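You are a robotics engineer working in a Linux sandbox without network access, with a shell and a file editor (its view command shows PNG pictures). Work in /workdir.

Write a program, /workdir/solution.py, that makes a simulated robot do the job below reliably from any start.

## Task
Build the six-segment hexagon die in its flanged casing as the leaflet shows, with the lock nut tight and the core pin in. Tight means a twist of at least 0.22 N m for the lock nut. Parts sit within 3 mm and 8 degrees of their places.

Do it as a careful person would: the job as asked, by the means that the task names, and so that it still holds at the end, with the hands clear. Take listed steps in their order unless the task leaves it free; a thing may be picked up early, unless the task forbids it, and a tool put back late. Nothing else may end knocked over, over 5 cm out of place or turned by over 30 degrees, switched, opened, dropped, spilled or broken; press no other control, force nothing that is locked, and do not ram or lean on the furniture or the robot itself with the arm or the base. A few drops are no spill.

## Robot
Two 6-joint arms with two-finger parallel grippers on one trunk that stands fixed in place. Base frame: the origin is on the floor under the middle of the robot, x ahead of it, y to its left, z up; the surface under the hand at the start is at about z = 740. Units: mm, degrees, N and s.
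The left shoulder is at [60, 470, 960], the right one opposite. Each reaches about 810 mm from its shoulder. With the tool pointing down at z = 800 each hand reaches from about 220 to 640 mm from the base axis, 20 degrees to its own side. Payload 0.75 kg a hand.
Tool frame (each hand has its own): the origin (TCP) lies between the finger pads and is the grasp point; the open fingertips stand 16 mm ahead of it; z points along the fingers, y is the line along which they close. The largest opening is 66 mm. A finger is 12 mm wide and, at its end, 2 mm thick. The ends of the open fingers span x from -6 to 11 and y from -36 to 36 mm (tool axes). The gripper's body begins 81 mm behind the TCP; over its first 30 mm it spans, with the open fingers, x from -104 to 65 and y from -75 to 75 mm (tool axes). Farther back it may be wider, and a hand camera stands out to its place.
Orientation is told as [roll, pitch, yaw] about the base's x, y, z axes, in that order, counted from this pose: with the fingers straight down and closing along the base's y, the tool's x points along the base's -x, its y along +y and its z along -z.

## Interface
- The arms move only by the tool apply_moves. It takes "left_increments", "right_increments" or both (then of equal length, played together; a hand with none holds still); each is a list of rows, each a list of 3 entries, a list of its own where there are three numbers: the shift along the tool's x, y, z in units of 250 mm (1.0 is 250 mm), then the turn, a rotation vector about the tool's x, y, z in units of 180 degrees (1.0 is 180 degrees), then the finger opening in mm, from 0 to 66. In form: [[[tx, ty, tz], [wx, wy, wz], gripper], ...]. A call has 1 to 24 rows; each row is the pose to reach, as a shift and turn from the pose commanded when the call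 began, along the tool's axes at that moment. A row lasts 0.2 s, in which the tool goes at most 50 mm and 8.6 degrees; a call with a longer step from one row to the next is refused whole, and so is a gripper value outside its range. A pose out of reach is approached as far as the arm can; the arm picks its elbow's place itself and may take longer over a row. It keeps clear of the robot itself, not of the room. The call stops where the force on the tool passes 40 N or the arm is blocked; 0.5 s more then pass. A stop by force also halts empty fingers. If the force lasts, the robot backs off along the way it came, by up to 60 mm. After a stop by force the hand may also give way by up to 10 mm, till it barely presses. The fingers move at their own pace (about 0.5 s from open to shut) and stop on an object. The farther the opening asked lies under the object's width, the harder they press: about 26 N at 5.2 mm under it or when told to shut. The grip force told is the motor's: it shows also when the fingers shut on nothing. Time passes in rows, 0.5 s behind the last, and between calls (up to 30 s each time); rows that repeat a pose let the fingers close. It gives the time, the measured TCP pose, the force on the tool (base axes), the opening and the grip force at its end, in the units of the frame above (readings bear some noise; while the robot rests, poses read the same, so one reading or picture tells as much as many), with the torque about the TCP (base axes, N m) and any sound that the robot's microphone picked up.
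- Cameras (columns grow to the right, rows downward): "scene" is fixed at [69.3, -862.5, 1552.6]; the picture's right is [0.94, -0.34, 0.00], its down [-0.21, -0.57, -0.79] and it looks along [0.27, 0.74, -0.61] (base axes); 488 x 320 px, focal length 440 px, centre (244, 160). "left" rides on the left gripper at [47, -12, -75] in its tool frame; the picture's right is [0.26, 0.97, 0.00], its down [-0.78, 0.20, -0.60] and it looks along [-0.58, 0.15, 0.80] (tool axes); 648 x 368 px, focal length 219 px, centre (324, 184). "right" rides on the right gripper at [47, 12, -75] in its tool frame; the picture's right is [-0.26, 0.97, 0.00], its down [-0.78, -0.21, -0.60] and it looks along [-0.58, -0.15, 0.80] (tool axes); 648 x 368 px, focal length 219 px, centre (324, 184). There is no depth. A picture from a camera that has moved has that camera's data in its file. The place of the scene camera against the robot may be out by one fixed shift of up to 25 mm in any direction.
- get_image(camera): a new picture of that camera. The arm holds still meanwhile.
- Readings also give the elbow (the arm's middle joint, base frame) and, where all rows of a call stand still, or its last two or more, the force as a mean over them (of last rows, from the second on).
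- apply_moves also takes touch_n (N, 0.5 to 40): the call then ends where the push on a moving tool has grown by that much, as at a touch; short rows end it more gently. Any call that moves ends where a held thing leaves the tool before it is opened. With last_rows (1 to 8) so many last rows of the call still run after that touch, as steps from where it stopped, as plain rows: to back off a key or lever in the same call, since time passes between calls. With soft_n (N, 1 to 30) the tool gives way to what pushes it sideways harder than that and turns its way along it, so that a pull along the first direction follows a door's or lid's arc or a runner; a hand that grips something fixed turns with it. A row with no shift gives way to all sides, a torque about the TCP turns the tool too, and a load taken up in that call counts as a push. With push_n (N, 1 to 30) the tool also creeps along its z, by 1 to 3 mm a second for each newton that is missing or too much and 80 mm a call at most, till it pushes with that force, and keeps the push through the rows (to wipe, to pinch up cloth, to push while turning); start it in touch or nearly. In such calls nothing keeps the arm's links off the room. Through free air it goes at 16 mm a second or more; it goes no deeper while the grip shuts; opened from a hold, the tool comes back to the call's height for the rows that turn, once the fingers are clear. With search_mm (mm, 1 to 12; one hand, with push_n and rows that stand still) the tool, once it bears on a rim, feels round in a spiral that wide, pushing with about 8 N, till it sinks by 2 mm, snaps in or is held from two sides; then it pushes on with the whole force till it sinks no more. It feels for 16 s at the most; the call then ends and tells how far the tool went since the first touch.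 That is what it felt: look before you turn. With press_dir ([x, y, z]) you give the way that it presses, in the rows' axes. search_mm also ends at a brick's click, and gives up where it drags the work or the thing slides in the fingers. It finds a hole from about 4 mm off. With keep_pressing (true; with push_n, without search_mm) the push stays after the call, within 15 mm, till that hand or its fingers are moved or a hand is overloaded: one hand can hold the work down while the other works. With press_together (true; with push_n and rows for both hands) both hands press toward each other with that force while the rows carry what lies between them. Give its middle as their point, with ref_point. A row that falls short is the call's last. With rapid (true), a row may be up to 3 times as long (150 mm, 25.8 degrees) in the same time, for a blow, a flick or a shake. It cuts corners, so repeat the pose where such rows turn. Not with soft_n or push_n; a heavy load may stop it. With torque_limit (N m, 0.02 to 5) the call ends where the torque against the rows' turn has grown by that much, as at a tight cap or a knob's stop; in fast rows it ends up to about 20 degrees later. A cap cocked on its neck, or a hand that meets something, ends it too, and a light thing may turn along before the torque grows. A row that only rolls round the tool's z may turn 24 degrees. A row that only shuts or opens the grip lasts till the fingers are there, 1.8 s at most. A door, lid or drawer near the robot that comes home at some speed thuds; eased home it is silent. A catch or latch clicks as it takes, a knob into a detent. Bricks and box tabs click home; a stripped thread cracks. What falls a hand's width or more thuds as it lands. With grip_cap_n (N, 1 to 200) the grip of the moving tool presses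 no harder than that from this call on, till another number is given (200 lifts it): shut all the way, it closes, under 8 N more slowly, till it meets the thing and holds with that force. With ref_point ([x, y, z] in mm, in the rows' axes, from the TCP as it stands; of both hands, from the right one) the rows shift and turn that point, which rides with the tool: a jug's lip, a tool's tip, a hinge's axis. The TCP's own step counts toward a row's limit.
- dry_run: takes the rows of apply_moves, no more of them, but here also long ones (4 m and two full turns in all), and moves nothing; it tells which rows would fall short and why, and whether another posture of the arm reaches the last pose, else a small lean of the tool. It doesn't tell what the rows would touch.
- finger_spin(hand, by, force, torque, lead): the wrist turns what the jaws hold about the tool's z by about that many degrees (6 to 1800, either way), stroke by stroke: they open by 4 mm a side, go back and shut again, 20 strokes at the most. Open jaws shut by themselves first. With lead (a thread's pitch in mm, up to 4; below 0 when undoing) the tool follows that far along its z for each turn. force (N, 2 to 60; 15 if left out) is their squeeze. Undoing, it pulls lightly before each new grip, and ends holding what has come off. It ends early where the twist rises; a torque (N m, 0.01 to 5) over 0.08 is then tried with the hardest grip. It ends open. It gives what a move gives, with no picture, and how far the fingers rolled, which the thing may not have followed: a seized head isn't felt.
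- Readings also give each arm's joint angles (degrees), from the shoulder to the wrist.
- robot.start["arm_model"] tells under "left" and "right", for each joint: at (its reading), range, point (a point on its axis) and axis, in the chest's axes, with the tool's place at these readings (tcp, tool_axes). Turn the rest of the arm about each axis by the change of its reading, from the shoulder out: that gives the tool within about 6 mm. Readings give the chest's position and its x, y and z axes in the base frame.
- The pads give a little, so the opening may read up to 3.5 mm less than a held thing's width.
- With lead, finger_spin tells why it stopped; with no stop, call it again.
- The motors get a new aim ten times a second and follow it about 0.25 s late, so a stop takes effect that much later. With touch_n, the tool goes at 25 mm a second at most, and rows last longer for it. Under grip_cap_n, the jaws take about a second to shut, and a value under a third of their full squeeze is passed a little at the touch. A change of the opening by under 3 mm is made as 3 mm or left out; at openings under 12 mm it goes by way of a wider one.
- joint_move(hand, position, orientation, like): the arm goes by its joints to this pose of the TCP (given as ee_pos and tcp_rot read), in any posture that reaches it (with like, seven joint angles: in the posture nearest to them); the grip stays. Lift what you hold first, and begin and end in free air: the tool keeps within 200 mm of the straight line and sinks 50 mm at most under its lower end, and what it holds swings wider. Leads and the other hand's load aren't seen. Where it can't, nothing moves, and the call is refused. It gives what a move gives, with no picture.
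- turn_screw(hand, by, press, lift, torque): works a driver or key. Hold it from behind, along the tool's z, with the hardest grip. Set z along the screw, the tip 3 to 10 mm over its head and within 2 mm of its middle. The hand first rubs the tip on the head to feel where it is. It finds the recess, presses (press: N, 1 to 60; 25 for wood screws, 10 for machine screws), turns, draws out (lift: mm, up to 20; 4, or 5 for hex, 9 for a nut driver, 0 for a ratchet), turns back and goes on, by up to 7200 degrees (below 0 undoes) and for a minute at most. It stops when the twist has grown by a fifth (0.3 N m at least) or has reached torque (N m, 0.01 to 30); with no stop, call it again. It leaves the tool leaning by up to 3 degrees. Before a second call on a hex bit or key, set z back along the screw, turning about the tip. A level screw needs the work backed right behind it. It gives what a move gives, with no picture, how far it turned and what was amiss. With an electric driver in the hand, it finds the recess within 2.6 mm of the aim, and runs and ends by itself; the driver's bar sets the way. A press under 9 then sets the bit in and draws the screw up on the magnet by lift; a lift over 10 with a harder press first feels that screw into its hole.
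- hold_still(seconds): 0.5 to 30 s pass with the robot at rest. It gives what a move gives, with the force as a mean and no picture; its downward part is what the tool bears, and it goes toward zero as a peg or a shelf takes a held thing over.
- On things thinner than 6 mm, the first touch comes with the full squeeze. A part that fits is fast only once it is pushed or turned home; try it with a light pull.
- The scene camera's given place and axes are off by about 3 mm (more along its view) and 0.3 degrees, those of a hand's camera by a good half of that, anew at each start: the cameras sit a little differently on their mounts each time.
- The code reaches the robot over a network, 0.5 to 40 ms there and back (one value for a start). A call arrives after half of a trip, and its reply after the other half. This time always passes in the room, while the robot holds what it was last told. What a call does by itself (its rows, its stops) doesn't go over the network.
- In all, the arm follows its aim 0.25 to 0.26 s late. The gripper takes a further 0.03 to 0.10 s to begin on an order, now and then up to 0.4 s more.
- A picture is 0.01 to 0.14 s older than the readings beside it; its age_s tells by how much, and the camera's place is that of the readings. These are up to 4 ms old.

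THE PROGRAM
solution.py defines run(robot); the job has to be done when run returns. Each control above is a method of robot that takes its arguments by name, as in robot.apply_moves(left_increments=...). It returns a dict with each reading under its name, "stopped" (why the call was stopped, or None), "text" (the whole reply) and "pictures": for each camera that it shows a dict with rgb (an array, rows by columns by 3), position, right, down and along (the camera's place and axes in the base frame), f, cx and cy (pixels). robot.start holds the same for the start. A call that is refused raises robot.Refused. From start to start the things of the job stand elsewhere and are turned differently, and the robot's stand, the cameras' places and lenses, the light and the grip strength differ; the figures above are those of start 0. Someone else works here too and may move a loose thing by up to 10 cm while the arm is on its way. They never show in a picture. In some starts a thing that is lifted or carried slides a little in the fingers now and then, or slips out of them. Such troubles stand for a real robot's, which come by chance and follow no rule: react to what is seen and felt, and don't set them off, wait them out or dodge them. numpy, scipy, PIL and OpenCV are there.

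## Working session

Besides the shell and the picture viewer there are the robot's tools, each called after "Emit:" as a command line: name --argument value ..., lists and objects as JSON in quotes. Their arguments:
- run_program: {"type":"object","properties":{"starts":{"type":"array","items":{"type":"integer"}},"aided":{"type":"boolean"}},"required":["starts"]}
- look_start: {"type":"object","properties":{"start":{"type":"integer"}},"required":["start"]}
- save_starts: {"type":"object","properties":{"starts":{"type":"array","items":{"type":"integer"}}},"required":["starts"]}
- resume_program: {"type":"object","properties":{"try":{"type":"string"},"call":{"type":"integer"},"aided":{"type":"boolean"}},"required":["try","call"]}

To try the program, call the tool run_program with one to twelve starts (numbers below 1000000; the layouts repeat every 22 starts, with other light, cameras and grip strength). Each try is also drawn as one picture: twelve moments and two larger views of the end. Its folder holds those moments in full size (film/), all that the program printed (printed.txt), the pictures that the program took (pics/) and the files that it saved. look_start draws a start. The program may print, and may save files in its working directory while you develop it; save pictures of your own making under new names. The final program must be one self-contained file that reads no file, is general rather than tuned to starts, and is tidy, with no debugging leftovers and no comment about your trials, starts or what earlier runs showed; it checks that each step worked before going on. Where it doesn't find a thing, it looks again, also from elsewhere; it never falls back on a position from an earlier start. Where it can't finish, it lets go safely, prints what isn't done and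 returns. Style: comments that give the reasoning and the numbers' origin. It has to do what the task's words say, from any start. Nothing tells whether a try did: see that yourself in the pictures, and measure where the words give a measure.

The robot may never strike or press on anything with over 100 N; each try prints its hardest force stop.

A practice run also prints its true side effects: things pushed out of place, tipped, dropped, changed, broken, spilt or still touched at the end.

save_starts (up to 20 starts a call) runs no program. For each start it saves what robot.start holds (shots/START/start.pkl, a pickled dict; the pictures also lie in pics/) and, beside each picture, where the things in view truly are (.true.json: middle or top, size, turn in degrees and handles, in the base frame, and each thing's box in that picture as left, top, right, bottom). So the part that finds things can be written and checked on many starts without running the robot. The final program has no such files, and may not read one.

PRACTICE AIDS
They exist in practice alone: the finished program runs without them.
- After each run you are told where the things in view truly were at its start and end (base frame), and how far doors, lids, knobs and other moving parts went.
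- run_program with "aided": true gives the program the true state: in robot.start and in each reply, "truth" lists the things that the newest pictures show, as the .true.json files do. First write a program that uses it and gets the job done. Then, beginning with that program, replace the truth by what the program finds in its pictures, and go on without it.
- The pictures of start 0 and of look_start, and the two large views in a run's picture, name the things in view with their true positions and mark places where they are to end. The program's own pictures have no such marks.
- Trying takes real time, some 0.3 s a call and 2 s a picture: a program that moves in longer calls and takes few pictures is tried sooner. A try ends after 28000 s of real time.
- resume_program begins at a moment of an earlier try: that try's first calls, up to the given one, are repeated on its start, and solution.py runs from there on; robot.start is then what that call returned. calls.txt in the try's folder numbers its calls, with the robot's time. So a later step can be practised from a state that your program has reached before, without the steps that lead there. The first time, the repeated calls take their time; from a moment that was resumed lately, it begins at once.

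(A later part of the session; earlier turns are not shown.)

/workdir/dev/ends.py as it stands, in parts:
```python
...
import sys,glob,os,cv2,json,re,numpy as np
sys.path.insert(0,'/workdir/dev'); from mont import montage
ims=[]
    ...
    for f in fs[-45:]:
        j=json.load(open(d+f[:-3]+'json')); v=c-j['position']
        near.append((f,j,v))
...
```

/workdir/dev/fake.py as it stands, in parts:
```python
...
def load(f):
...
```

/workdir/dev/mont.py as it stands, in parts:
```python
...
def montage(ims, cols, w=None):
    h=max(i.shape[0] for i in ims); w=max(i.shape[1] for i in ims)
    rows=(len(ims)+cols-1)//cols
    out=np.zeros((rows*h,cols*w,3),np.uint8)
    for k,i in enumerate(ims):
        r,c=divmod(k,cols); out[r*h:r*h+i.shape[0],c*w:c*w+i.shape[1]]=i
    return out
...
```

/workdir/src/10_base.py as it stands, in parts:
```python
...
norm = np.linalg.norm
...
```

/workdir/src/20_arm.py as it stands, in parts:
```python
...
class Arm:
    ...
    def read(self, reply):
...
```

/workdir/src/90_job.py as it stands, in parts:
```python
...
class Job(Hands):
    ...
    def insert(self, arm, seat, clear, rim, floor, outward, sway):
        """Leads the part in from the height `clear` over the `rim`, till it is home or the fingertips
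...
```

View /workdir/v/a.png

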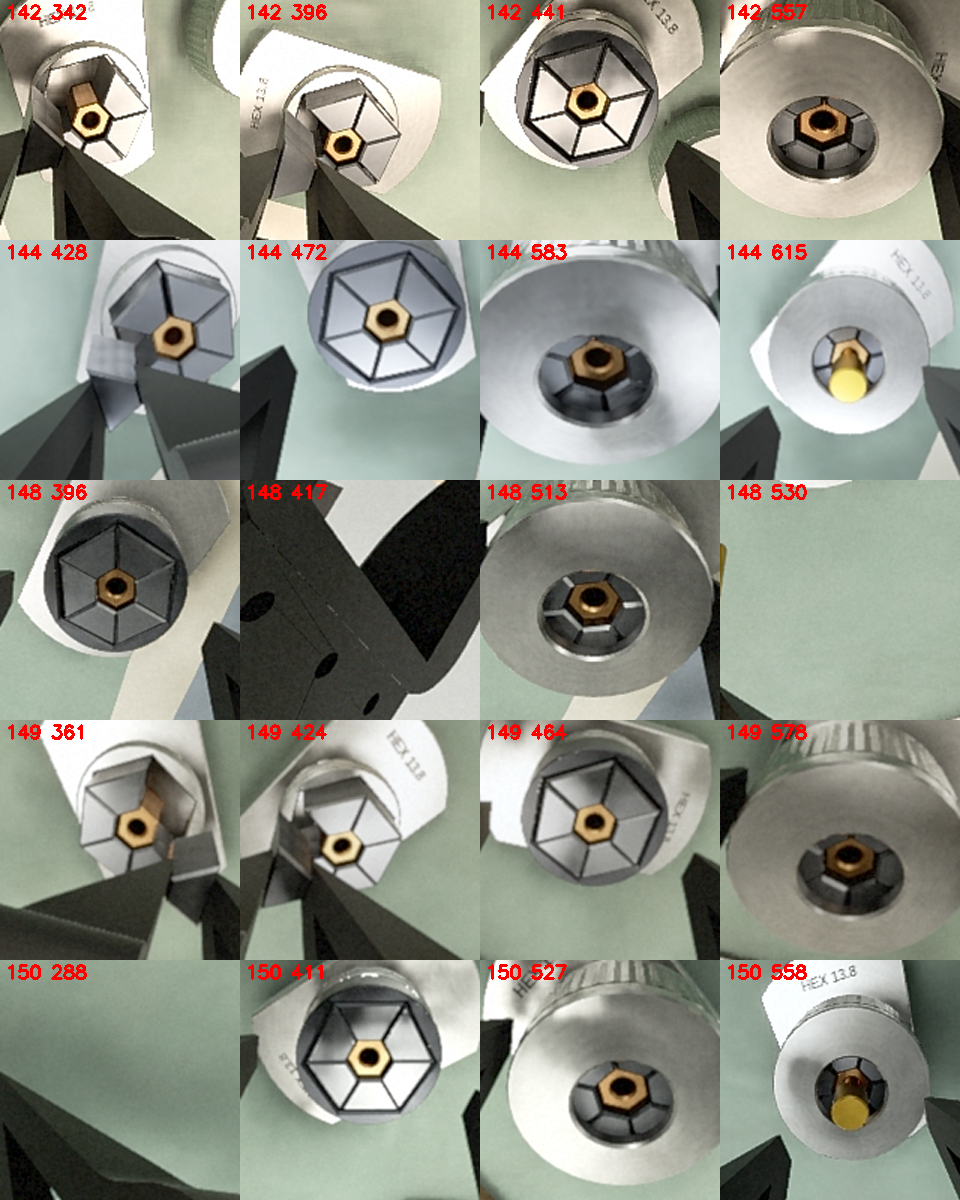

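Emit:
run_program --starts '[151,152,153,154,155,156,157,158,159,160,161]'

```text
start 151: the program ran to its end; ended at 982 s after 559 calls; force stops 0; side effects: none; picture: runs/040_start151/film.png
truly, at the start (base frame, mm): flanged casing middle [414.0, -105.0, 757.0], turned -73.0 degrees; hex ejector middle [520.0, -121.0, 759.0], turned 88.0 degrees; carbide segment middle [307.0, 158.0, 754.0], turned 118.0 degrees; carbide segment middle [560.0, 69.0, 754.0], turned 105.0 degrees; carbide segment middle [489.0, 86.0, 754.0], turned -91.0 degrees; carbide segment middle [528.0, -65.0, 754.0], turned -32.0 degrees; carbide segment middle [491.0, -7.0, 754.0], turned -161.0 degrees; carbide segment middle [627.0, -189.0, 754.0], turned 10.0 degrees; clamp ring middle [523.0, 215.0, 748.0], turned 147.0 degrees; core pin middle [522.0, -236.0, 779.0], turned -97.0 degrees; lock nut middle [401.0, -215.0, 755.0], turned 113.0 degrees; blue piercing punch middle [560.0, 371.0, 779.0], turned -90.0 degrees; yellow hexagon punch middle [560.0, 415.0, 778.0], turned -90.0 degrees; keeper disc middle [440.0, 425.0, 748.0], turned -75.0 degrees; punch stand middle [560.0, 415.0, 752.0], turned -90.0 degrees; thumb nut middle [335.0, 450.0, 748.0], turned -90.0 degrees
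truly, at the end (base frame, mm): flanged casing middle [331.0, 3.0, 757.0], turned -90.0 degrees; hex ejector middle [331.0, 3.0, 767.0], turned 89.0 degrees; carbide segment middle [331.0, 16.0, 776.0], turned 89.0 degrees; carbide segment middle [342.0, 10.0, 776.0], turned 30.0 degrees; carbide segment middle [320.0, -3.0, 776.0], turned -151.0 degrees; carbide segment middle [279.0, -12.0, 746.0], turned 41.0 degrees; carbide segment middle [331.0, -9.0, 776.0], turned -91.0 degrees; carbide segment middle [342.0, -3.0, 776.0], turned -31.0 degrees; clamp ring middle [331.0, 3.0, 782.0], turned 150.0 degrees; core pin middle [331.0, 3.0, 781.0], turned 9.0 degrees; lock nut middle [331.0, 3.0, 781.0], turned 72.0 degrees; thumb nut middle [335.0, 450.0, 748.0], turned -90.0 degrees; keeper disc middle [440.0, 425.0, 748.0], turned -75.0 degrees; pin block middle [523.0, -216.0, 753.0], turned -98.0 degrees; cassette base middle [465.0, 580.0, 769.0], turned -90.0 degrees; yellow hexagon punch middle [560.0, 415.0, 778.0], turned -90.0 degrees
Trouble: the segment is not where it was
Trouble: the pin is not where it was
The die is built; the nut bore 0.32 N m.

start 152: the program ran to its end; ended at 791 s after 465 calls; force stops 0; side effects: none; picture: runs/040_start152/film.png
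truly, at the start (base frame, mm): flanged casing middle [308.0, -172.0, 757.0], turned -98.0 degrees; hex ejector middle [399.0, -67.0, 759.0], turned -76.0 degrees; carbide segment middle [443.0, -111.0, 754.0], turned -149.0 degrees; carbide segment middle [513.0, -102.0, 754.0], turned 136.0 degrees; carbide segment middle [426.0, 264.0, 754.0], turned 18.0 degrees; carbide segment middle [493.0, -188.0, 754.0], turned 134.0 degrees; carbide segment middle [472.0, 93.0, 754.0], turned -81.0 degrees; carbide segment middle [385.0, -22.0, 754.0], turned -147.0 degrees; clamp ring middle [400.0, 60.0, 748.0], turned 129.0 degrees; core pin middle [581.0, -256.0, 779.0], turned -97.0 degrees; lock nut middle [538.0, 8.0, 755.0], turned -110.0 degrees; pin block middle [584.0, -235.0, 753.0], turned -97.0 degrees; leaflet middle [768.0, -13.0, 873.0], turned -85.0 degrees
truly, at the end (base frame, mm): flanged casing middle [334.0, -9.0, 757.0], turned -121.0 degrees; hex ejector middle [335.0, -9.0, 767.0], turned -61.0 degrees; carbide segment middle [322.0, -8.0, 776.0], turned 179.0 degrees; carbide segment middle [347.0, -9.0, 776.0], turned -1.0 degrees; carbide segment middle [341.0, -20.0, 776.0], turned -61.0 degrees; carbide segment middle [341.0, 2.0, 776.0], turned 59.0 degrees; carbide segment middle [328.0, -20.0, 776.0], turned -121.0 degrees; carbide segment middle [329.0, 2.0, 776.0], turned 119.0 degrees; core pin middle [334.0, -9.0, 781.0], turned -63.0 degrees; lock nut middle [334.0, -9.0, 781.0], turned -169.0 degrees; keeper disc middle [440.0, 425.0, 748.0], turned -75.0 degrees; cassette base middle [465.0, 580.0, 769.0], turned -90.0 degrees; yellow hexagon punch middle [560.0, 415.0, 778.0], turned -90.0 degrees; blue piercing punch middle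 [560.0, 371.0, 779.0], turned -90.0 degrees; red upsetting punch middle [560.0, 459.0, 779.0], turned -90.0 degrees; punch stand middle [560.0, 415.0, 752.0], turned -90.0 degrees
The die is built; the nut bore 0.33 N m.

start 153: the program ran to its end; ended at 1072 s after 615 calls; force stops 0; side effects: none; picture: runs/040_start153/film.png
truly, at the start (base frame, mm): flanged casing middle [316.0, -193.0, 757.0], turned -117.0 degrees; hex ejector middle [282.0, -105.0, 759.0], turned 0.0 degrees; carbide segment middle [531.0, 87.0, 754.0], turned 55.0 degrees; carbide segment middle [480.0, 294.0, 754.0], turned -67.0 degrees; carbide segment middle [393.0, 111.0, 754.0], turned -35.0 degrees; carbide segment middle [410.0, 159.0, 754.0], turned 59.0 degrees; carbide segment middle [453.0, 244.0, 754.0], turned -85.0 degrees; carbide segment middle [413.0, 272.0, 754.0], turned 29.0 degrees; clamp ring middle [353.0, 10.0, 748.0], turned 83.0 degrees; core pin middle [562.0, -160.0, 779.0], turned -66.0 degrees; lock nut middle [427.0, -154.0, 755.0], turned 59.0 degrees; pin block middle [553.0, -140.0, 753.0], turned -66.0 degrees
truly, at the end (base frame, mm): flanged casing middle [316.0, -191.0, 757.0], turned -133.0 degrees; hex ejector middle [316.0, -191.0, 767.0], turned -11.0 degrees; carbide segment middle [308.0, -201.0, 776.0], turned -132.0 degrees; carbide segment middle [312.0, -179.0, 776.0], turned 108.0 degrees; carbide segment middle [328.0, -193.0, 776.0], turned -12.0 degrees; carbide segment middle [304.0, -188.0, 776.0], turned 169.0 degrees; carbide segment middle [320.0, -203.0, 776.0], turned -72.0 degrees; clamp ring middle [316.0, -191.0, 782.0], turned 109.0 degrees; core pin middle [316.0, -191.0, 781.0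], turned -36.0 degrees; lock nut middle [316.0, -191.0, 781.0], turned -39.0 degrees; pin block middle [552.0, -141.0, 753.0], turned -67.0 degrees; blue piercing punch middle [510.0, 421.0, 779.0], turned -90.0 degrees; punch stand middle [510.0, 465.0, 752.0], turned -90.0 degrees
Trouble: the left arm's move ended early (stopped in row 10 (left hand): the held thing left the tool; the commanded pose is now the measured one)
The die is built; the nut bore 0.33 N m.

start 154: the program ran to its end; ended at 984 s after 575 calls; force stops 0; side effects: none; picture: runs/040_start154/film.png
truly, at the start (base frame, mm): flanged casing middle [333.0, -122.0, 757.0], turned 169.0 degrees; hex ejector middle [540.0, 58.0, 759.0], turned 121.0 degrees; carbide segment middle [384.0, -45.0, 754.0], turned 35.0 degrees; carbide segment middle [460.0, 226.0, 754.0], turned -21.0 degrees; carbide segment middle [518.0, 276.0, 754.0], turned 130.0 degrees; carbide segment middle [551.0, 22.0, 754.0], turned 65.0 degrees; carbide segment middle [336.0, -6.0, 754.0], turned -152.0 degrees; carbide segment middle [453.0, 38.0, 754.0], turned 98.0 degrees; clamp ring middle [400.0, 194.0, 748.0], turned -173.0 degrees; core pin middle [556.0, -133.0, 779.0], turned -100.0 degrees; lock nut middle [428.0, -212.0, 755.0], turned 102.0 degrees; pin block middle [559.0, -112.0, 753.0], turned -100.0 degrees; blue piercing punch middle [510.0, 421.0, 779.0], turned -90.0 degrees; leaflet middle [730.0, -10.0, 873.0], turned -93.0 degrees; keeper disc middle [390.0, 475.0, 748.0], turned -75.0 degrees
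truly, at the end (base frame, mm): flanged casing middle [315.0, 3.0, 757.0], turned 148.0 degrees; hex ejector middle [315.0, 3.0, 767.0], turned 88.0 degrees; carbide segment middle [304.0, -3.0, 776.0], turned -152.0 degrees; carbide segment middle [314.0, -10.0, 776.0], turned -92.0 degrees; carbide segment middle [325.0, -4.0, 776.0], turned -32.0 degrees; carbide segment middle [326.0, 8.0, 776.0], turned 28.0 degrees; carbide segment middle [304.0, 10.0, 776.0], turned 148.0 degrees; carbide segment middle [315.0, 15.0, 776.0], turned 88.0 degrees; clamp ring middle [315.0, 3.0, 782.0], turned 148.0 degrees; core pin middle [315.0, 3.0, 781.0], turned -107.0 degrees; lock nut middle [315.0, 3.0, 781.0], turned 4.0 degrees; blue piercing punch middle [510.0, 421.0, 779.0], turned -90.0 degrees; pin block middle [560.0, -112.0, 753.0], turned -99.0 degrees; leaflet middle [730.0, -10.0, 873.0], turned -93.0 degrees
Trouble: the left arm's move ended early (stopped in row 6 (left hand): the held thing left the tool; the commanded pose is now the measured one)
Trouble: the nut is not where it was
The die is built; the nut bore 0.35 N m.

start 155: the program ran to its end; ended at 839 s after 481 calls; force stops 0; side effects: none; picture: runs/040_start155/film.png
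truly, at the start (base frame, mm): flanged casing middle [299.0, -90.0, 757.0], turned -22.0 degrees; hex ejector middle [465.0, -338.0, 759.0], turned -146.0 degrees; carbide segment middle [386.0, -155.0, 754.0], turned -82.0 degrees; carbide segment middle [270.0, 152.0, 754.0], turned 65.0 degrees; carbide segment middle [381.0, 140.0, 754.0], turned -172.0 degrees; carbide segment middle [473.0, 167.0, 754.0], turned -91.0 degrees; carbide segment middle [616.0, -126.0, 754.0], turned -23.0 degrees; carbide segment middle [395.0, 93.0, 754.0], turned 77.0 degrees; clamp ring middle [259.0, -248.0, 748.0], turned 107.0 degrees; core pin middle [490.0, -199.0, 779.0], turned -93.0 degrees; lock nut middle [416.0, 7.0, 755.0], turned 113.0 degrees; pin block middle [491.0, -178.0, 753.0], turned -93.0 degrees
truly, at the end (base frame, mm): flanged casing middle [298.0, -17.0, 757.0], turned -72.0 degrees; hex ejector middle [297.0, -17.0, 767.0], turned -132.0 degrees; carbide segment middle [301.0, -29.0, 776.0], turned -72.0 degrees; carbide segment middle [306.0, -8.0, 776.0], turned 48.0 degrees; carbide segment middle [293.0, -5.0, 776.0], turned 108.0 degrees; carbide segment middle [285.0, -14.0, 776.0], turned 168.0 degrees; carbide segment middle [289.0, -27.0, 776.0], turned -132.0 degrees; carbide segment middle [310.0, -20.0, 776.0], turned -12.0 degrees; core pin middle [297.0, -17.0, 781.0], turned -4.0 degrees; lock nut middle [298.0, -17.0, 781.0], turned -10.0 degrees; thumb nut middle [285.0, 400.0, 748.0], turned -90.0 degrees; keeper disc middle [390.0, 375.0, 748.0], turned -75.0 degrees; cassette base middle [415.0, 530.0, 769.0], turned -90.0 degrees; pin block middle [491.0, -178.0, 753.0], turned -94.0 degrees; red upsetting punch middle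 [510.0, 409.0, 779.0], turned -90.0 degrees; yellow hexagon punch middle [510.0, 365.0, 778.0], turned -90.0 degrees
The die is built; the nut bore 0.35 N m.

start 156: the program ran to its end; ended at 941 s after 527 calls; force stops 0; side effects: none; picture: runs/040_start156/film.png
truly, at the start (base frame, mm): flanged casing middle [509.0, 44.0, 757.0], turned -76.0 degrees; hex ejector middle [467.0, -167.0, 759.0], turned -66.0 degrees; carbide segment middle [353.0, 124.0, 754.0], turned 9.0 degrees; carbide segment middle [454.0, 192.0, 754.0], turned 100.0 degrees; carbide segment middle [429.0, 82.0, 754.0], turned -157.0 degrees; carbide segment middle [642.0, 87.0, 754.0], turned 148.0 degrees; carbide segment middle [530.0, 163.0, 754.0], turned 133.0 degrees; carbide segment middle [434.0, -11.0, 754.0], turned 137.0 degrees; clamp ring middle [603.0, -162.0, 748.0], turned 72.0 degrees; core pin middle [611.0, -86.0, 779.0], turned -91.0 degrees; lock nut middle [470.0, -108.0, 755.0], turned -1.0 degrees; pin block middle [611.0, -65.0, 753.0], turned -91.0 degrees; leaflet middle [783.0, 28.0, 873.0], turned -89.0 degrees
truly, at the end (base frame, mm): flanged casing middle [341.0, 16.0, 757.0], turned -105.0 degrees; hex ejector middle [340.0, 16.0, 767.0], turned -105.0 degrees; carbide segment middle [344.0, 28.0, 776.0], turned 75.0 degrees; carbide segment middle [349.0, 7.0, 776.0], turned -46.0 degrees; carbide segment middle [332.0, 25.0, 776.0], turned 134.0 degrees; carbide segment middle [337.0, 4.0, 776.0], turned -105.0 degrees; carbide segment middle [353.0, 19.0, 776.0], turned 14.0 degrees; carbide segment middle [328.0, 12.0, 776.0], turned -166.0 degrees; clamp ring middle [340.0, 16.0, 782.0], turned -45.0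 degrees; lock nut middle [341.0, 16.0, 781.0], turned -75.0 degrees; thumb nut middle [335.0, 550.0, 748.0], turned -90.0 degrees; keeper disc middle [440.0, 525.0, 748.0], turned -75.0 degrees; pin block middle [610.0, -67.0, 753.0], turned -92.0 degrees; blue piercing punch middle [560.0, 471.0, 779.0], turned -90.0 degrees; yellow hexagon punch middle [560.0, 515.0, 778.0], turned -90.0 degrees; red upsetting punch middle [560.0, 559.0, 779.0], turned -90.0 degrees
The die is built; the nut bore 0.31 N m.

start 157: the program ran to its end; ended at 894 s after 522 calls; force stops 0; side effects: none; picture: runs/040_start157/film.png
truly, at the start (base frame, mm): flanged casing middle [466.0, 270.0, 757.0], turned 159.0 degrees; hex ejector middle [464.0, -76.0, 759.0], turned -7.0 degrees; carbide segment middle [402.0, 65.0, 754.0], turned 76.0 degrees; carbide segment middle [447.0, 90.0, 754.0], turned 114.0 degrees; carbide segment middle [442.0, 46.0, 754.0], turned -82.0 degrees; carbide segment middle [496.0, 434.0, 754.0], turned 15.0 degrees; carbide segment middle [444.0, 130.0, 754.0], turned -168.0 degrees; carbide segment middle [616.0, 167.0, 754.0], turned 72.0 degrees; clamp ring middle [373.0, -44.0, 748.0], turned -4.0 degrees; core pin middle [575.0, -97.0, 779.0], turned -75.0 degrees; lock nut middle [525.0, 125.0, 755.0], turned 79.0 degrees; pin block middle [569.0, -76.0, 753.0], turned -75.0 degrees; blue piercing punch middle [560.0, 521.0, 779.0], turned -90.0 degrees; keeper disc middle [440.0, 575.0, 748.0], turned -75.0 degrees; yellow hexagon punch middle [560.0, 565.0, 778.0], turned -90.0 degrees; thumb nut middle [335.0, 600.0, 748.0], turned -90.0 degrees
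truly, at the end (base frame, mm): flanged casing middle [341.0, -10.0, 757.0], turned 113.0 degrees; hex ejector middle [341.0, -10.0, 767.0], turned -69.0 degrees; carbide segment middle [337.0, 2.0, 776.0], turned 111.0 degrees; carbide segment middle [349.0, 0.0, 776.0], turned 52.0 degrees; carbide segment middle [333.0, -20.0, 776.0], turned -129.0 degrees; carbide segment middle [354.0, -12.0, 776.0], turned -9.0 degrees; carbide segment middle [329.0, -8.0, 776.0], turned 171.0 degrees; carbide segment middle [346.0, -22.0, 776.0], turned -68.0 degrees; core pin middle [341.0, -10.0, 781.0], turned -30.0 degrees; lock nut middle [341.0, -10.0, 781.0], turned 56.0 degrees; pin block middle [568.0, -78.0, 753.0], turned -77.0 degrees; keeper disc middle [440.0, 575.0, 748.0], turned -75.0 degrees; blue piercing punch middle [560.0, 521.0, 779.0], turned -90.0 degrees; yellow hexagon punch middle [560.0, 565.0, 778.0], turned -90.0 degrees; punch stand middle [560.0, 565.0, 752.0], turned -90.0 degrees; red upsetting punch middle [560.0, 609.0, 779.0], turned -90.0 degrees
The die is built; the nut bore 0.35 N m.

start 158: the program ran to its end; ended at 1157 s after 683 calls; force stops 0; side effects: none; picture: runs/040_start158/film.png
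truly, at the start (base frame, mm): flanged casing middle [412.0, 99.0, 757.0], turned 22.0 degrees; hex ejector middle [348.0, 7.0, 759.0], turned 42.0 degrees; carbide segment middle [467.0, -3.0, 754.0], turned 7.0 degrees; carbide segment middle [475.0, -81.0, 754.0], turned -70.0 degrees; carbide segment middle [493.0, 271.0, 754.0], turned 162.0 degrees; carbide segment middle [501.0, -35.0, 754.0], turned -105.0 degrees; carbide segment middle [528.0, 28.0, 754.0], turned -94.0 degrees; clamp ring middle [423.0, 274.0, 748.0], turned -134.0 degrees; core pin middle [631.0, -103.0, 779.0], turned -105.0 degrees; lock nut middle [314.0, -89.0, 755.0], turned 128.0 degrees; blue piercing punch middle [560.0, 471.0, 779.0], turned -90.0 degrees; keeper disc middle [440.0, 525.0, 748.0], turned -75.0 degrees; thumb nut middle [335.0, 550.0, 748.0], turned -90.0 degrees; yellow hexagon punch middle [560.0, 515.0, 778.0], turned -90.0 degrees; punch stand middle [560.0, 515.0, 752.0], turned -90.0 degrees; red upsetting punch middle [560.0, 559.0, 779.0], turned -90.0 degrees
truly, at the end (base frame, mm): flanged casing middle [342.0, 16.0, 757.0], turned -12.0 degrees; hex ejector middle [342.0, 16.0, 767.0], turned -12.0 degrees; carbide segment middle [346.0, 4.0, 776.0], turned -72.0 degrees; carbide segment middle [334.0, 6.0, 776.0], turned -132.0 degrees; carbide segment middle [330.0, 18.0, 776.0], turned 168.0 degrees; carbide segment middle [354.0, 13.0, 776.0], turned -12.0 degrees; carbide segment middle [338.0, 28.0, 776.0], turned 108.0 degrees; carbide segment middle [351.0, 25.0, 776.0], turned 48.0 degrees; clamp ring middle [342.0, 16.0, 782.0], turned 168.0 degrees; core pin middle [342.0, 15.0, 781.0], turned -59.0 degrees; lock nut middle [342.0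, 16.0, 781.0], turned 103.0 degrees; thumb nut middle [335.0, 550.0, 748.0], turned -90.0 degrees; keeper disc middle [440.0, 525.0, 748.0], turned -75.0 degrees; blue piercing punch middle [560.0, 471.0, 779.0], turned -90.0 degrees; pin block middle [635.0, -84.0, 753.0], turned -106.0 degrees; yellow hexagon punch middle [560.0, 515.0, 778.0], turned -90.0 degrees
Trouble: the right arm's move ended early (stopped in row 6 (right hand): the held thing left the tool; the commanded pose is now the measured one)
Trouble: the right arm's move ended early (stopped in row 4 (right hand): the held thing left the tool; the commanded pose is now the measured one)
Trouble: the left arm's move ended early (stopped in row 6 (left hand): the held thing left the tool; the commanded pose is now the measured one)
Trouble: the fingers did not get round the segment
The die is built; the nut bore 0.34 N m.

start 159: the program ran to its end; ended at 1016 s after 580 calls; force stops 0; side effects: none; picture: runs/040_start159/film.png
truly, at the start (base frame, mm): flanged casing middle [496.0, 108.0, 757.0], turned 79.0 degrees; hex ejector middle [624.0, -37.0, 759.0], turned 75.0 degrees; carbide segment middle [598.0, 193.0, 754.0], turned -144.0 degrees; carbide segment middle [285.0, 338.0, 754.0], turned 173.0 degrees; carbide segment middle [438.0, 259.0, 754.0], turned -152.0 degrees; carbide segment middle [362.0, 78.0, 754.0], turned -140.0 degrees; carbide segment middle [406.0, 47.0, 754.0], turned 173.0 degrees; carbide segment middle [427.0, 149.0, 754.0], turned 81.0 degrees; clamp ring middle [548.0, -6.0, 748.0], turned -27.0 degrees; core pin middle [631.0, -116.0, 779.0], turned -84.0 degrees; lock nut middle [369.0, -141.0, 755.0], turned 0.0 degrees
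truly, at the end (base frame, mm): flanged casing middle [335.0, 9.0, 757.0], turned 59.0 degrees; hex ejector middle [335.0, 9.0, 767.0], turned -121.0 degrees; carbide segment middle [347.0, 9.0, 776.0], turned -1.0 degrees; carbide segment middle [328.0, -2.0, 776.0], turned -121.0 degrees; carbide segment middle [329.0, 20.0, 776.0], turned 119.0 degrees; carbide segment middle [322.0, 9.0, 776.0], turned 179.0 degrees; carbide segment middle [341.0, -2.0, 776.0], turned -61.0 degrees; carbide segment middle [341.0, 20.0, 776.0], turned 59.0 degrees; clamp ring middle [335.0, 9.0, 782.0], turned -1.0 degrees; core pin middle [335.0, 9.0, 781.0], turned -54.0 degrees; lock nut middle [335.0, 9.0, 781.0], turned -78.0 degrees; thumb nut middle [335.0, 550.0, 748.0], turned -90.0 degrees; keeper disc middle [440.0, 525.0, 748.0], turned -75.0 degrees; blue piercing punch middle [560.0, 471.0, 779.0], turned -90.0 degrees; pin block middle [629.0, -95.0, 753.0], turned -85.0 degrees; yellow hexagon punch middle [560.0, 515.0, 778.0], turned -90.0 degrees
Trouble: the left arm's move ended early (stopped in row 4 (left hand): the held thing left the tool; the commanded pose is now the measured one)
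The die is built; the nut bore 0.36 N m.

start 160: the program ran to its end; ended at 1031 s after 587 calls; force stops 0; side effects: none; picture: runs/040_start160/film.png
truly, at the start (base frame, mm): flanged casing middle [518.0, 20.0, 757.0], turned -167.0 degrees; hex ejector middle [365.0, -138.0, 747.0], turned -37.0 degrees; carbide segment middle [326.0, -163.0, 754.0], turned 144.0 degrees; carbide segment middle [440.0, 28.0, 754.0], turned -91.0 degrees; carbide segment middle [377.0, 42.0, 754.0], turned -31.0 degrees; carbide segment middle [324.0, -17.0, 754.0], turned 127.0 degrees; carbide segment middle [271.0, -88.0, 754.0], turned -128.0 degrees; clamp ring middle [382.0, -91.0, 748.0], turned -67.0 degrees; core pin middle [537.0, -162.0, 779.0], turned -53.0 degrees; lock nut middle [395.0, -209.0, 755.0], turned 95.0 degrees; pin block middle [525.0, -145.0, 753.0], turned -53.0 degrees; keeper disc middle [390.0, 425.0, 748.0], turned -75.0 degrees; punch stand middle [510.0, 415.0, 752.0], turned -90.0 degrees; thumb nut middle [285.0, 450.0, 748.0], turned -90.0 degrees; leaflet middle [733.0, -4.0, 873.0], turned -93.0 degrees
truly, at the end (base frame, mm): flanged casing middle [319.0, 10.0, 757.0], turned 162.0 degrees; hex ejector middle [319.0, 9.0, 767.0], turned -139.0 degrees; carbide segment middle [316.0, 22.0, 776.0], turned 101.0 degrees; carbide segment middle [307.0, 14.0, 776.0], turned 161.0 degrees; carbide segment middle [322.0, -3.0, 776.0], turned -78.0 degrees; carbide segment middle [331.0, 5.0, 776.0], turned -18.0 degrees; carbide segment middle [328.0, 18.0, 776.0], turned 42.0 degrees; carbide segment middle [309.0, 1.0, 776.0], turned -138.0 degrees; core pin middle [319.0, 9.0, 781.0], turned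 -30.0 degrees; lock nut middle [319.0, 10.0, 781.0], turned 64.0 degrees; pin block middle [524.0, -146.0, 753.0], turned -55.0 degrees; leaflet middle [733.0, -4.0, 873.0], turned -93.0 degrees
The die is built; the nut bore 0.32 N m.

start 161: the program ran to its end; ended at 978 s after 566 calls; force stops 0; side effects: none; picture: runs/040_start161/film.png
truly, at the start (base frame, mm): flanged casing middle [455.0, -133.0, 757.0], turned -119.0 degrees; hex ejector middle [486.0, 4.0, 759.0], turned 109.0 degrees; carbide segment middle [555.0, -3.0, 754.0], turned -149.0 degrees; carbide segment middle [647.0, 92.0, 754.0], turned 164.0 degrees; carbide segment middle [293.0, 6.0, 754.0], turned -162.0 degrees; carbide segment middle [350.0, 144.0, 754.0], turned 61.0 degrees; carbide segment middle [604.0, -122.0, 754.0], turned -11.0 degrees; carbide segment middle [550.0, 36.0, 754.0], turned -136.0 degrees; clamp ring middle [393.0, 1.0, 748.0], turned -148.0 degrees; core pin middle [566.0, -266.0, 779.0], turned -81.0 degrees; lock nut middle [357.0, -234.0, 755.0], turned -99.0 degrees; pin block middle [563.0, -246.0, 753.0], turned -81.0 degrees; blue piercing punch middle [560.0, 371.0, 779.0], turned -90.0 degrees; keeper disc middle [440.0, 425.0, 748.0], turned -75.0 degrees
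truly, at the end (base frame, mm): flanged casing middle [460.0, -127.0, 757.0], turned -135.0 degrees; hex ejector middle [460.0, -127.0, 767.0], turned 45.0 degrees; carbide segment middle [469.0, -118.0, 776.0], turned 46.0 degrees; carbide segment middle [473.0, -130.0, 776.0], turned -15.0 degrees; carbide segment middle [457.0, -115.0, 776.0], turned 106.0 degrees; carbide segment middle [463.0, -139.0, 776.0], turned -75.0 degrees; carbide segment middle [448.0, -124.0, 776.0], turned 165.0 degrees; carbide segment middle [451.0, -136.0, 776.0], turned -135.0 degrees; clamp ring middle [461.0, -127.0, 782.0], turned -135.0 degrees; core pin middle [460.0, -127.0, 781.0], turned -68.0 degrees; lock nut middle [460.0, -127.0, 781.0], turned 177.0 degrees; pin block middle [562.0, -246.0, 753.0], turned -82.0 degrees; keeper disc middle [440.0, 425.0, 748.0], turned -75.0 degrees; leaflet middle [797.0, 27.0, 873.0], turned -82.0 degrees
The die is built; the nut bore 0.35 N m.
```

```bash
cd /workdir; cat > dev/seq.py <<'E'
# seq.py rundir from to x y z : crops round a point in all hand pictures between two numbers
import sys,os,cv2,json,numpy as np
sys.path.insert(0,'/workdir/dev'); from mont import montage
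d='/workdir/runs/%s/pics/'%sys.argv[1]; a,b=int(sys.argv[2]),int(sys.argv[3]); c=np.array(sys.argv[4:7],float); ims=[]
h=int(sys.argv[7]) if len(sys.argv)>7 else 110
for f in sorted([f for f in os.listdir(d) if f.endswith('png')],key=lambda f:int(f.split('_')[0])):
    if a<=int(f.split('_')[0])<=b:
        j=json.load(open(d+f[:-3]+'json')); v=c-j['position']
        if np.linalg.norm(v[:2])>130: continue
        p=np.array([v@j['right'],v@j['down']])/max(v@j['along'],1)*j['f']+[j['cx'],j['cy']]
        x0,y0=np.clip(p-h,0,[648-2*h,368-2*h]).astype(int)
        im=cv2.imread(d+f)[y0:y0+2*h,x0:x0+2*h]; im=cv2.resize((255*(im/255.)**.7).astype(np.uint8),(220,220),interpolation=cv2.INTER_CUBIC)
        cv2.putText(im,f[:5],(5,18),0,.6,(0,0,255),2); ims.append(im)
cv2.imwrite('/workdir/v/a.png',montage(ims,6))
E
ls runs/040_start151/pics | grep png | sort -n | tr '\n' ' ' | sed 's/.png//g; s/_left/L/g; s/_right/R/g'; python3 dev/ends.py 040 152,334,-9 153,316,-191 155,298,-17 156,341,16 157,341,-10 160,319,10; cp v/a.png v/b.png
```

```text
000L 000R 000_scene 009L 013L 016L 020L 024L 027L 031L 035L 038L 044R 048R 051R 055R 059R 062R 066R 070R 072R 077R 079R 091R 095R 097R 106R 112R 114R 122R 125R 129R 136R 138R 151R 154R 156R 181R 183R 194R 201L 203L 213L 216L 218L 236L 238L 247L 250L 252L 271L 273L 282L 289L 293L 295L 304L 307L 309L 325L 327L 336L 344L 348L 350L 359L 362L 364L 383R 386R 396R 402R 406R 408R 415R 419R 421R 442L 444L 453L 456L 458L 466L 472R 474R 482R 486R 488R 497R 502R 510R 520R 529R 539R 548R 561R 567R 569R 573R 576R 579R 584R 586R 593R 596R 598R 608R 
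```

View /workdir/v/b.png

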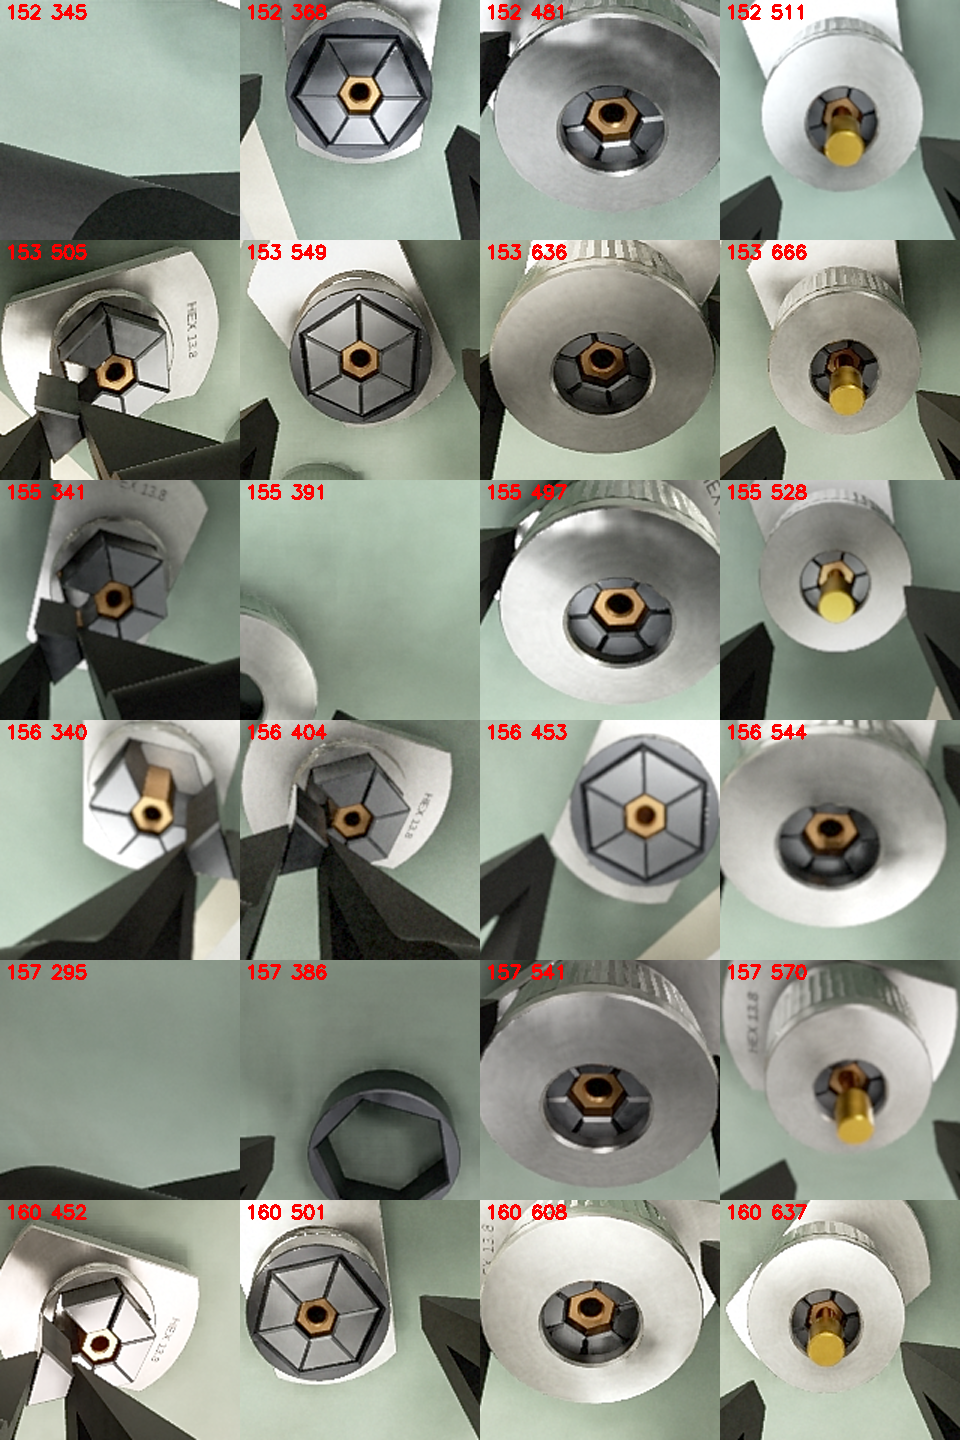

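View /workdir/runs/040_start151/film.png

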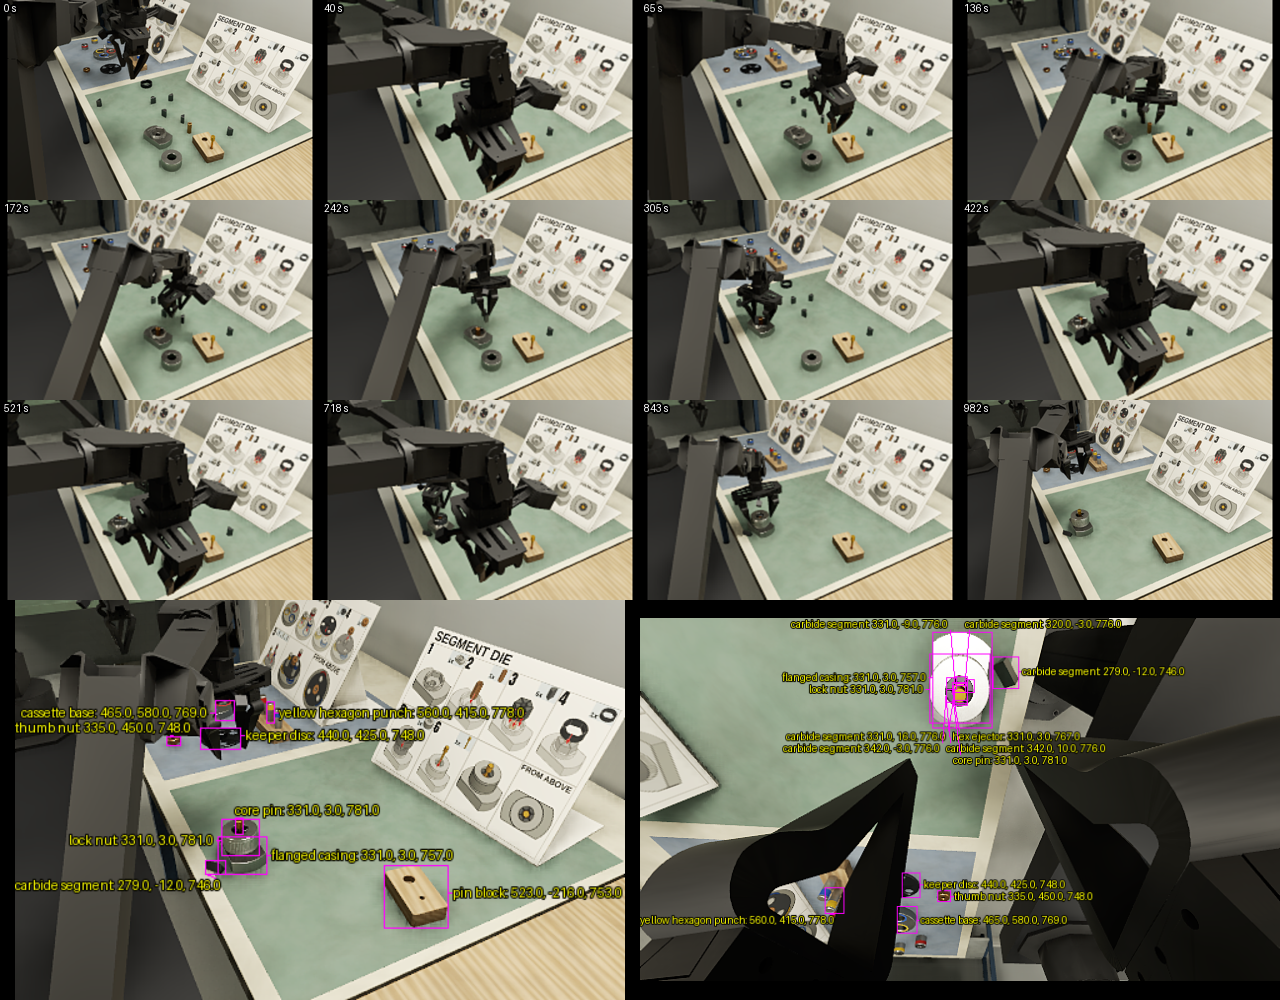

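```bash
cd /workdir && python3 dev/seq.py 040_start151 150 470 320 3 775 120; cp v/a.png v/b.png; python3 - <<'E'
import re
L=open('/workdir/runs/040_start151/calls.txt').read().split('\n')
print(len(L)); print(L[:12])
E
```

```text
560
['1 0.8 s joint_move', '2 3.7 s apply_moves', '3 4.5 s joint_move', '4 7.6 s apply_moves', '5 11.4 s apply_moves', '6 12.9 s apply_moves', '7 13.0 s get_image', '8 16.8 s apply_moves', '9 18.3 s apply_moves', '10 18.3 s get_image', '11 21.7 s apply_moves', '12 23.2 s apply_moves']
```

View /workdir/v/b.png

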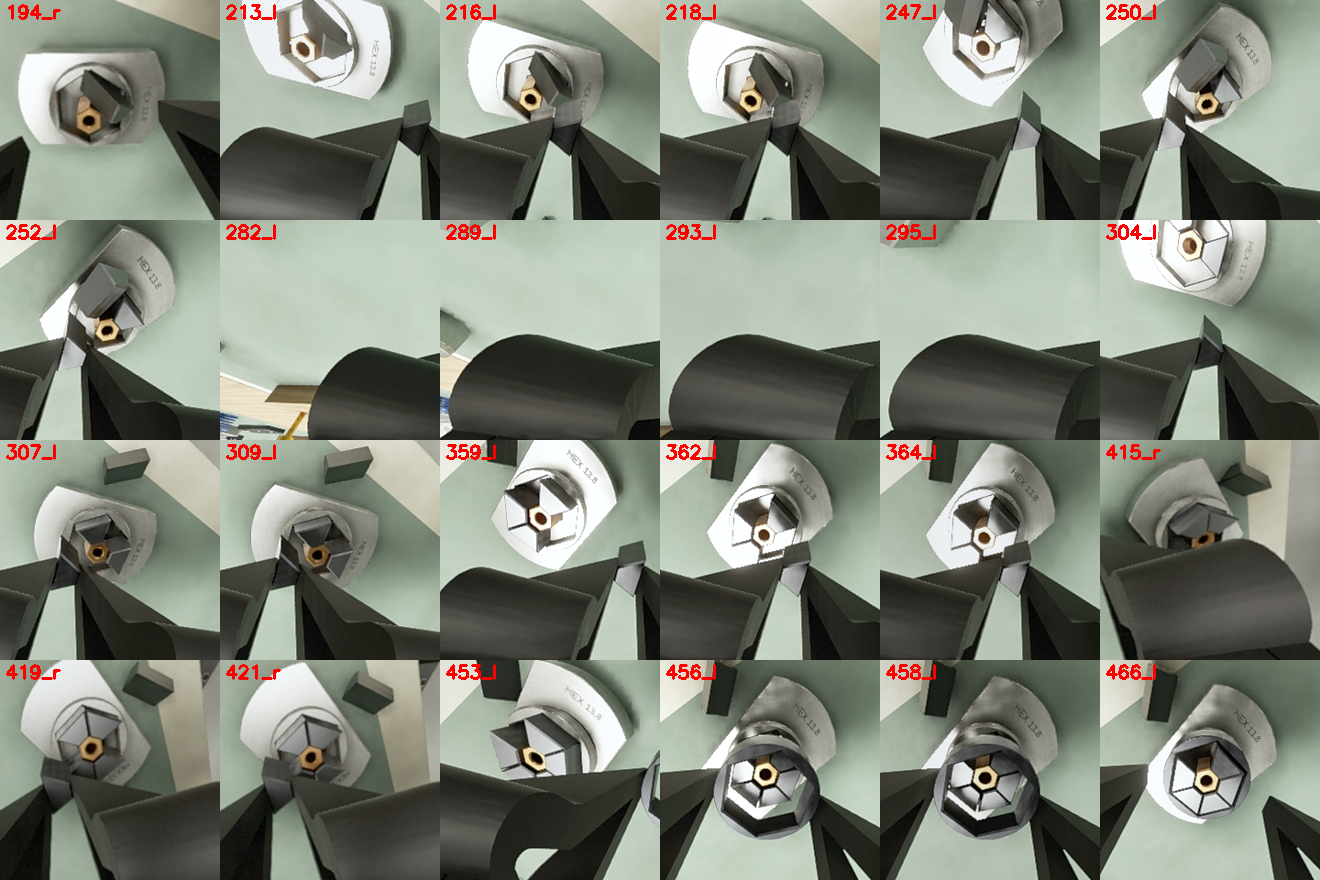

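```bash
cd /workdir && python3 - <<'E'
import cv2,numpy as np,sys,json
sys.path.insert(0,'dev'); from mont import montage
d='runs/040_start151/pics/'; ims=[]
for f,c in (('151_right',(414,-105)),('154_right',(414,-105)),('156_right',(414,-105)),('181_right',(414,-105)),('183_right',(414,-105)),('194_right',(325,0)),('213_left',(325,0)),('216_left',(325,0))):
    j=json.load(open(d+f+'.json')); v=np.array([*c,778.])-j['position']; p=np.array([v@j['right'],v@j['down']])/(v@j['along'])*j['f']+[j['cx'],j['cy']]; h=75
    x0,y0=np.clip(p-h,0,[648-2*h,368-2*h]).astype(int)
    im=cv2.imread(d+f+'.png')[y0:y0+2*h,x0:x0+2*h]; im=cv2.resize((255*(im/255.)**.7).astype(np.uint8),(330,330),interpolation=cv2.INTER_CUBIC); cv2.putText(im,f[:5],(5,18),0,.6,(0,0,255),2); ims.append(im)
cv2.imwrite('v/a.png',montage(ims,4))
E
grep -n get_image runs/040_start151/calls.txt | awk -F: '{print $2}' | awk '{printf "%s(%s) ",$1,$2}' | cut -c1-700; echo; sed -n 138,182p runs/040_start151/calls.txt | awk '{printf "%s:%s:%s ",$1,$2,substr($4,1,3)}'
```

```text
7(13.0) 10(18.3) 13(23.3) 16(27.9) 19(32.0) 22(36.6) 25(42.0) 28(46.7) 31(50.8) 35(59.3) 38(64.7) 41(69.4) 44(74.0) 47(78.3) 50(82.9) 53(88.3) 56(93.1) 58(95.6) 62(132.1) 64(134.2) 74(149.7) 77(153.3) 79(155.2) 87(166.9) 92(177.9) 94(180.6) 100(193.0) 103(197.7) 106(204.1) 112(217.6) 114(220.2) 125(241.6) 128(245.2) 130(247.1) 152(289.1) 154(291.6) 164(310.3) 170(322.7) 172(325.2) 181(339.9) 184(343.5) 186(345.4) 203(372.4) 205(375.1) 213(388.7) 216(392.5) 218(394.5) 235(423.5) 237(426.1) 246(441.4) 252(449.9) 256(455.9) 258(458.5) 266(471.9) 269(475.5) 271(477.4) 286(501.8) 288(504.3) 297(519.3) 304(529.2) 308(536.7) 310(539.2) 318(554.0) 321(557.4) 323(559.4) 341(591.8) 344(595.9) 353(612.

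138:263.0:app 139:264.6:app 140:266.1:app 141:268.1:app 142:269.6:app 143:273.4:app 144:277.1:app 145:278.7:app 146:280.4:app 147:282.0:app 148:282.8:joi 149:285.8:app 150:287.4:app 151:289.1:app 152:289.1:get 153:291.5:app 154:291.6:get 155:293.5:app 156:295.2:app 157:296.8:app 158:301.4:app 159:303.1:app 160:305.2:app 161:306.8:app 162:308.4:app 163:310.3:app 164:310.3:get 165:312.5:app 166:316.4:app 167:319.6:app 168:321.1:app 169:322.7:app 170:322.7:get 171:325.2:app 172:325.2:get 173:327.3:app 174:329.0:app 175:330.6:app 176:332.1:app 177:334.1:app 178:336.0:app 179:338.3:app 180:339.9:app 181:339.9:get 182:341.9:app 
```

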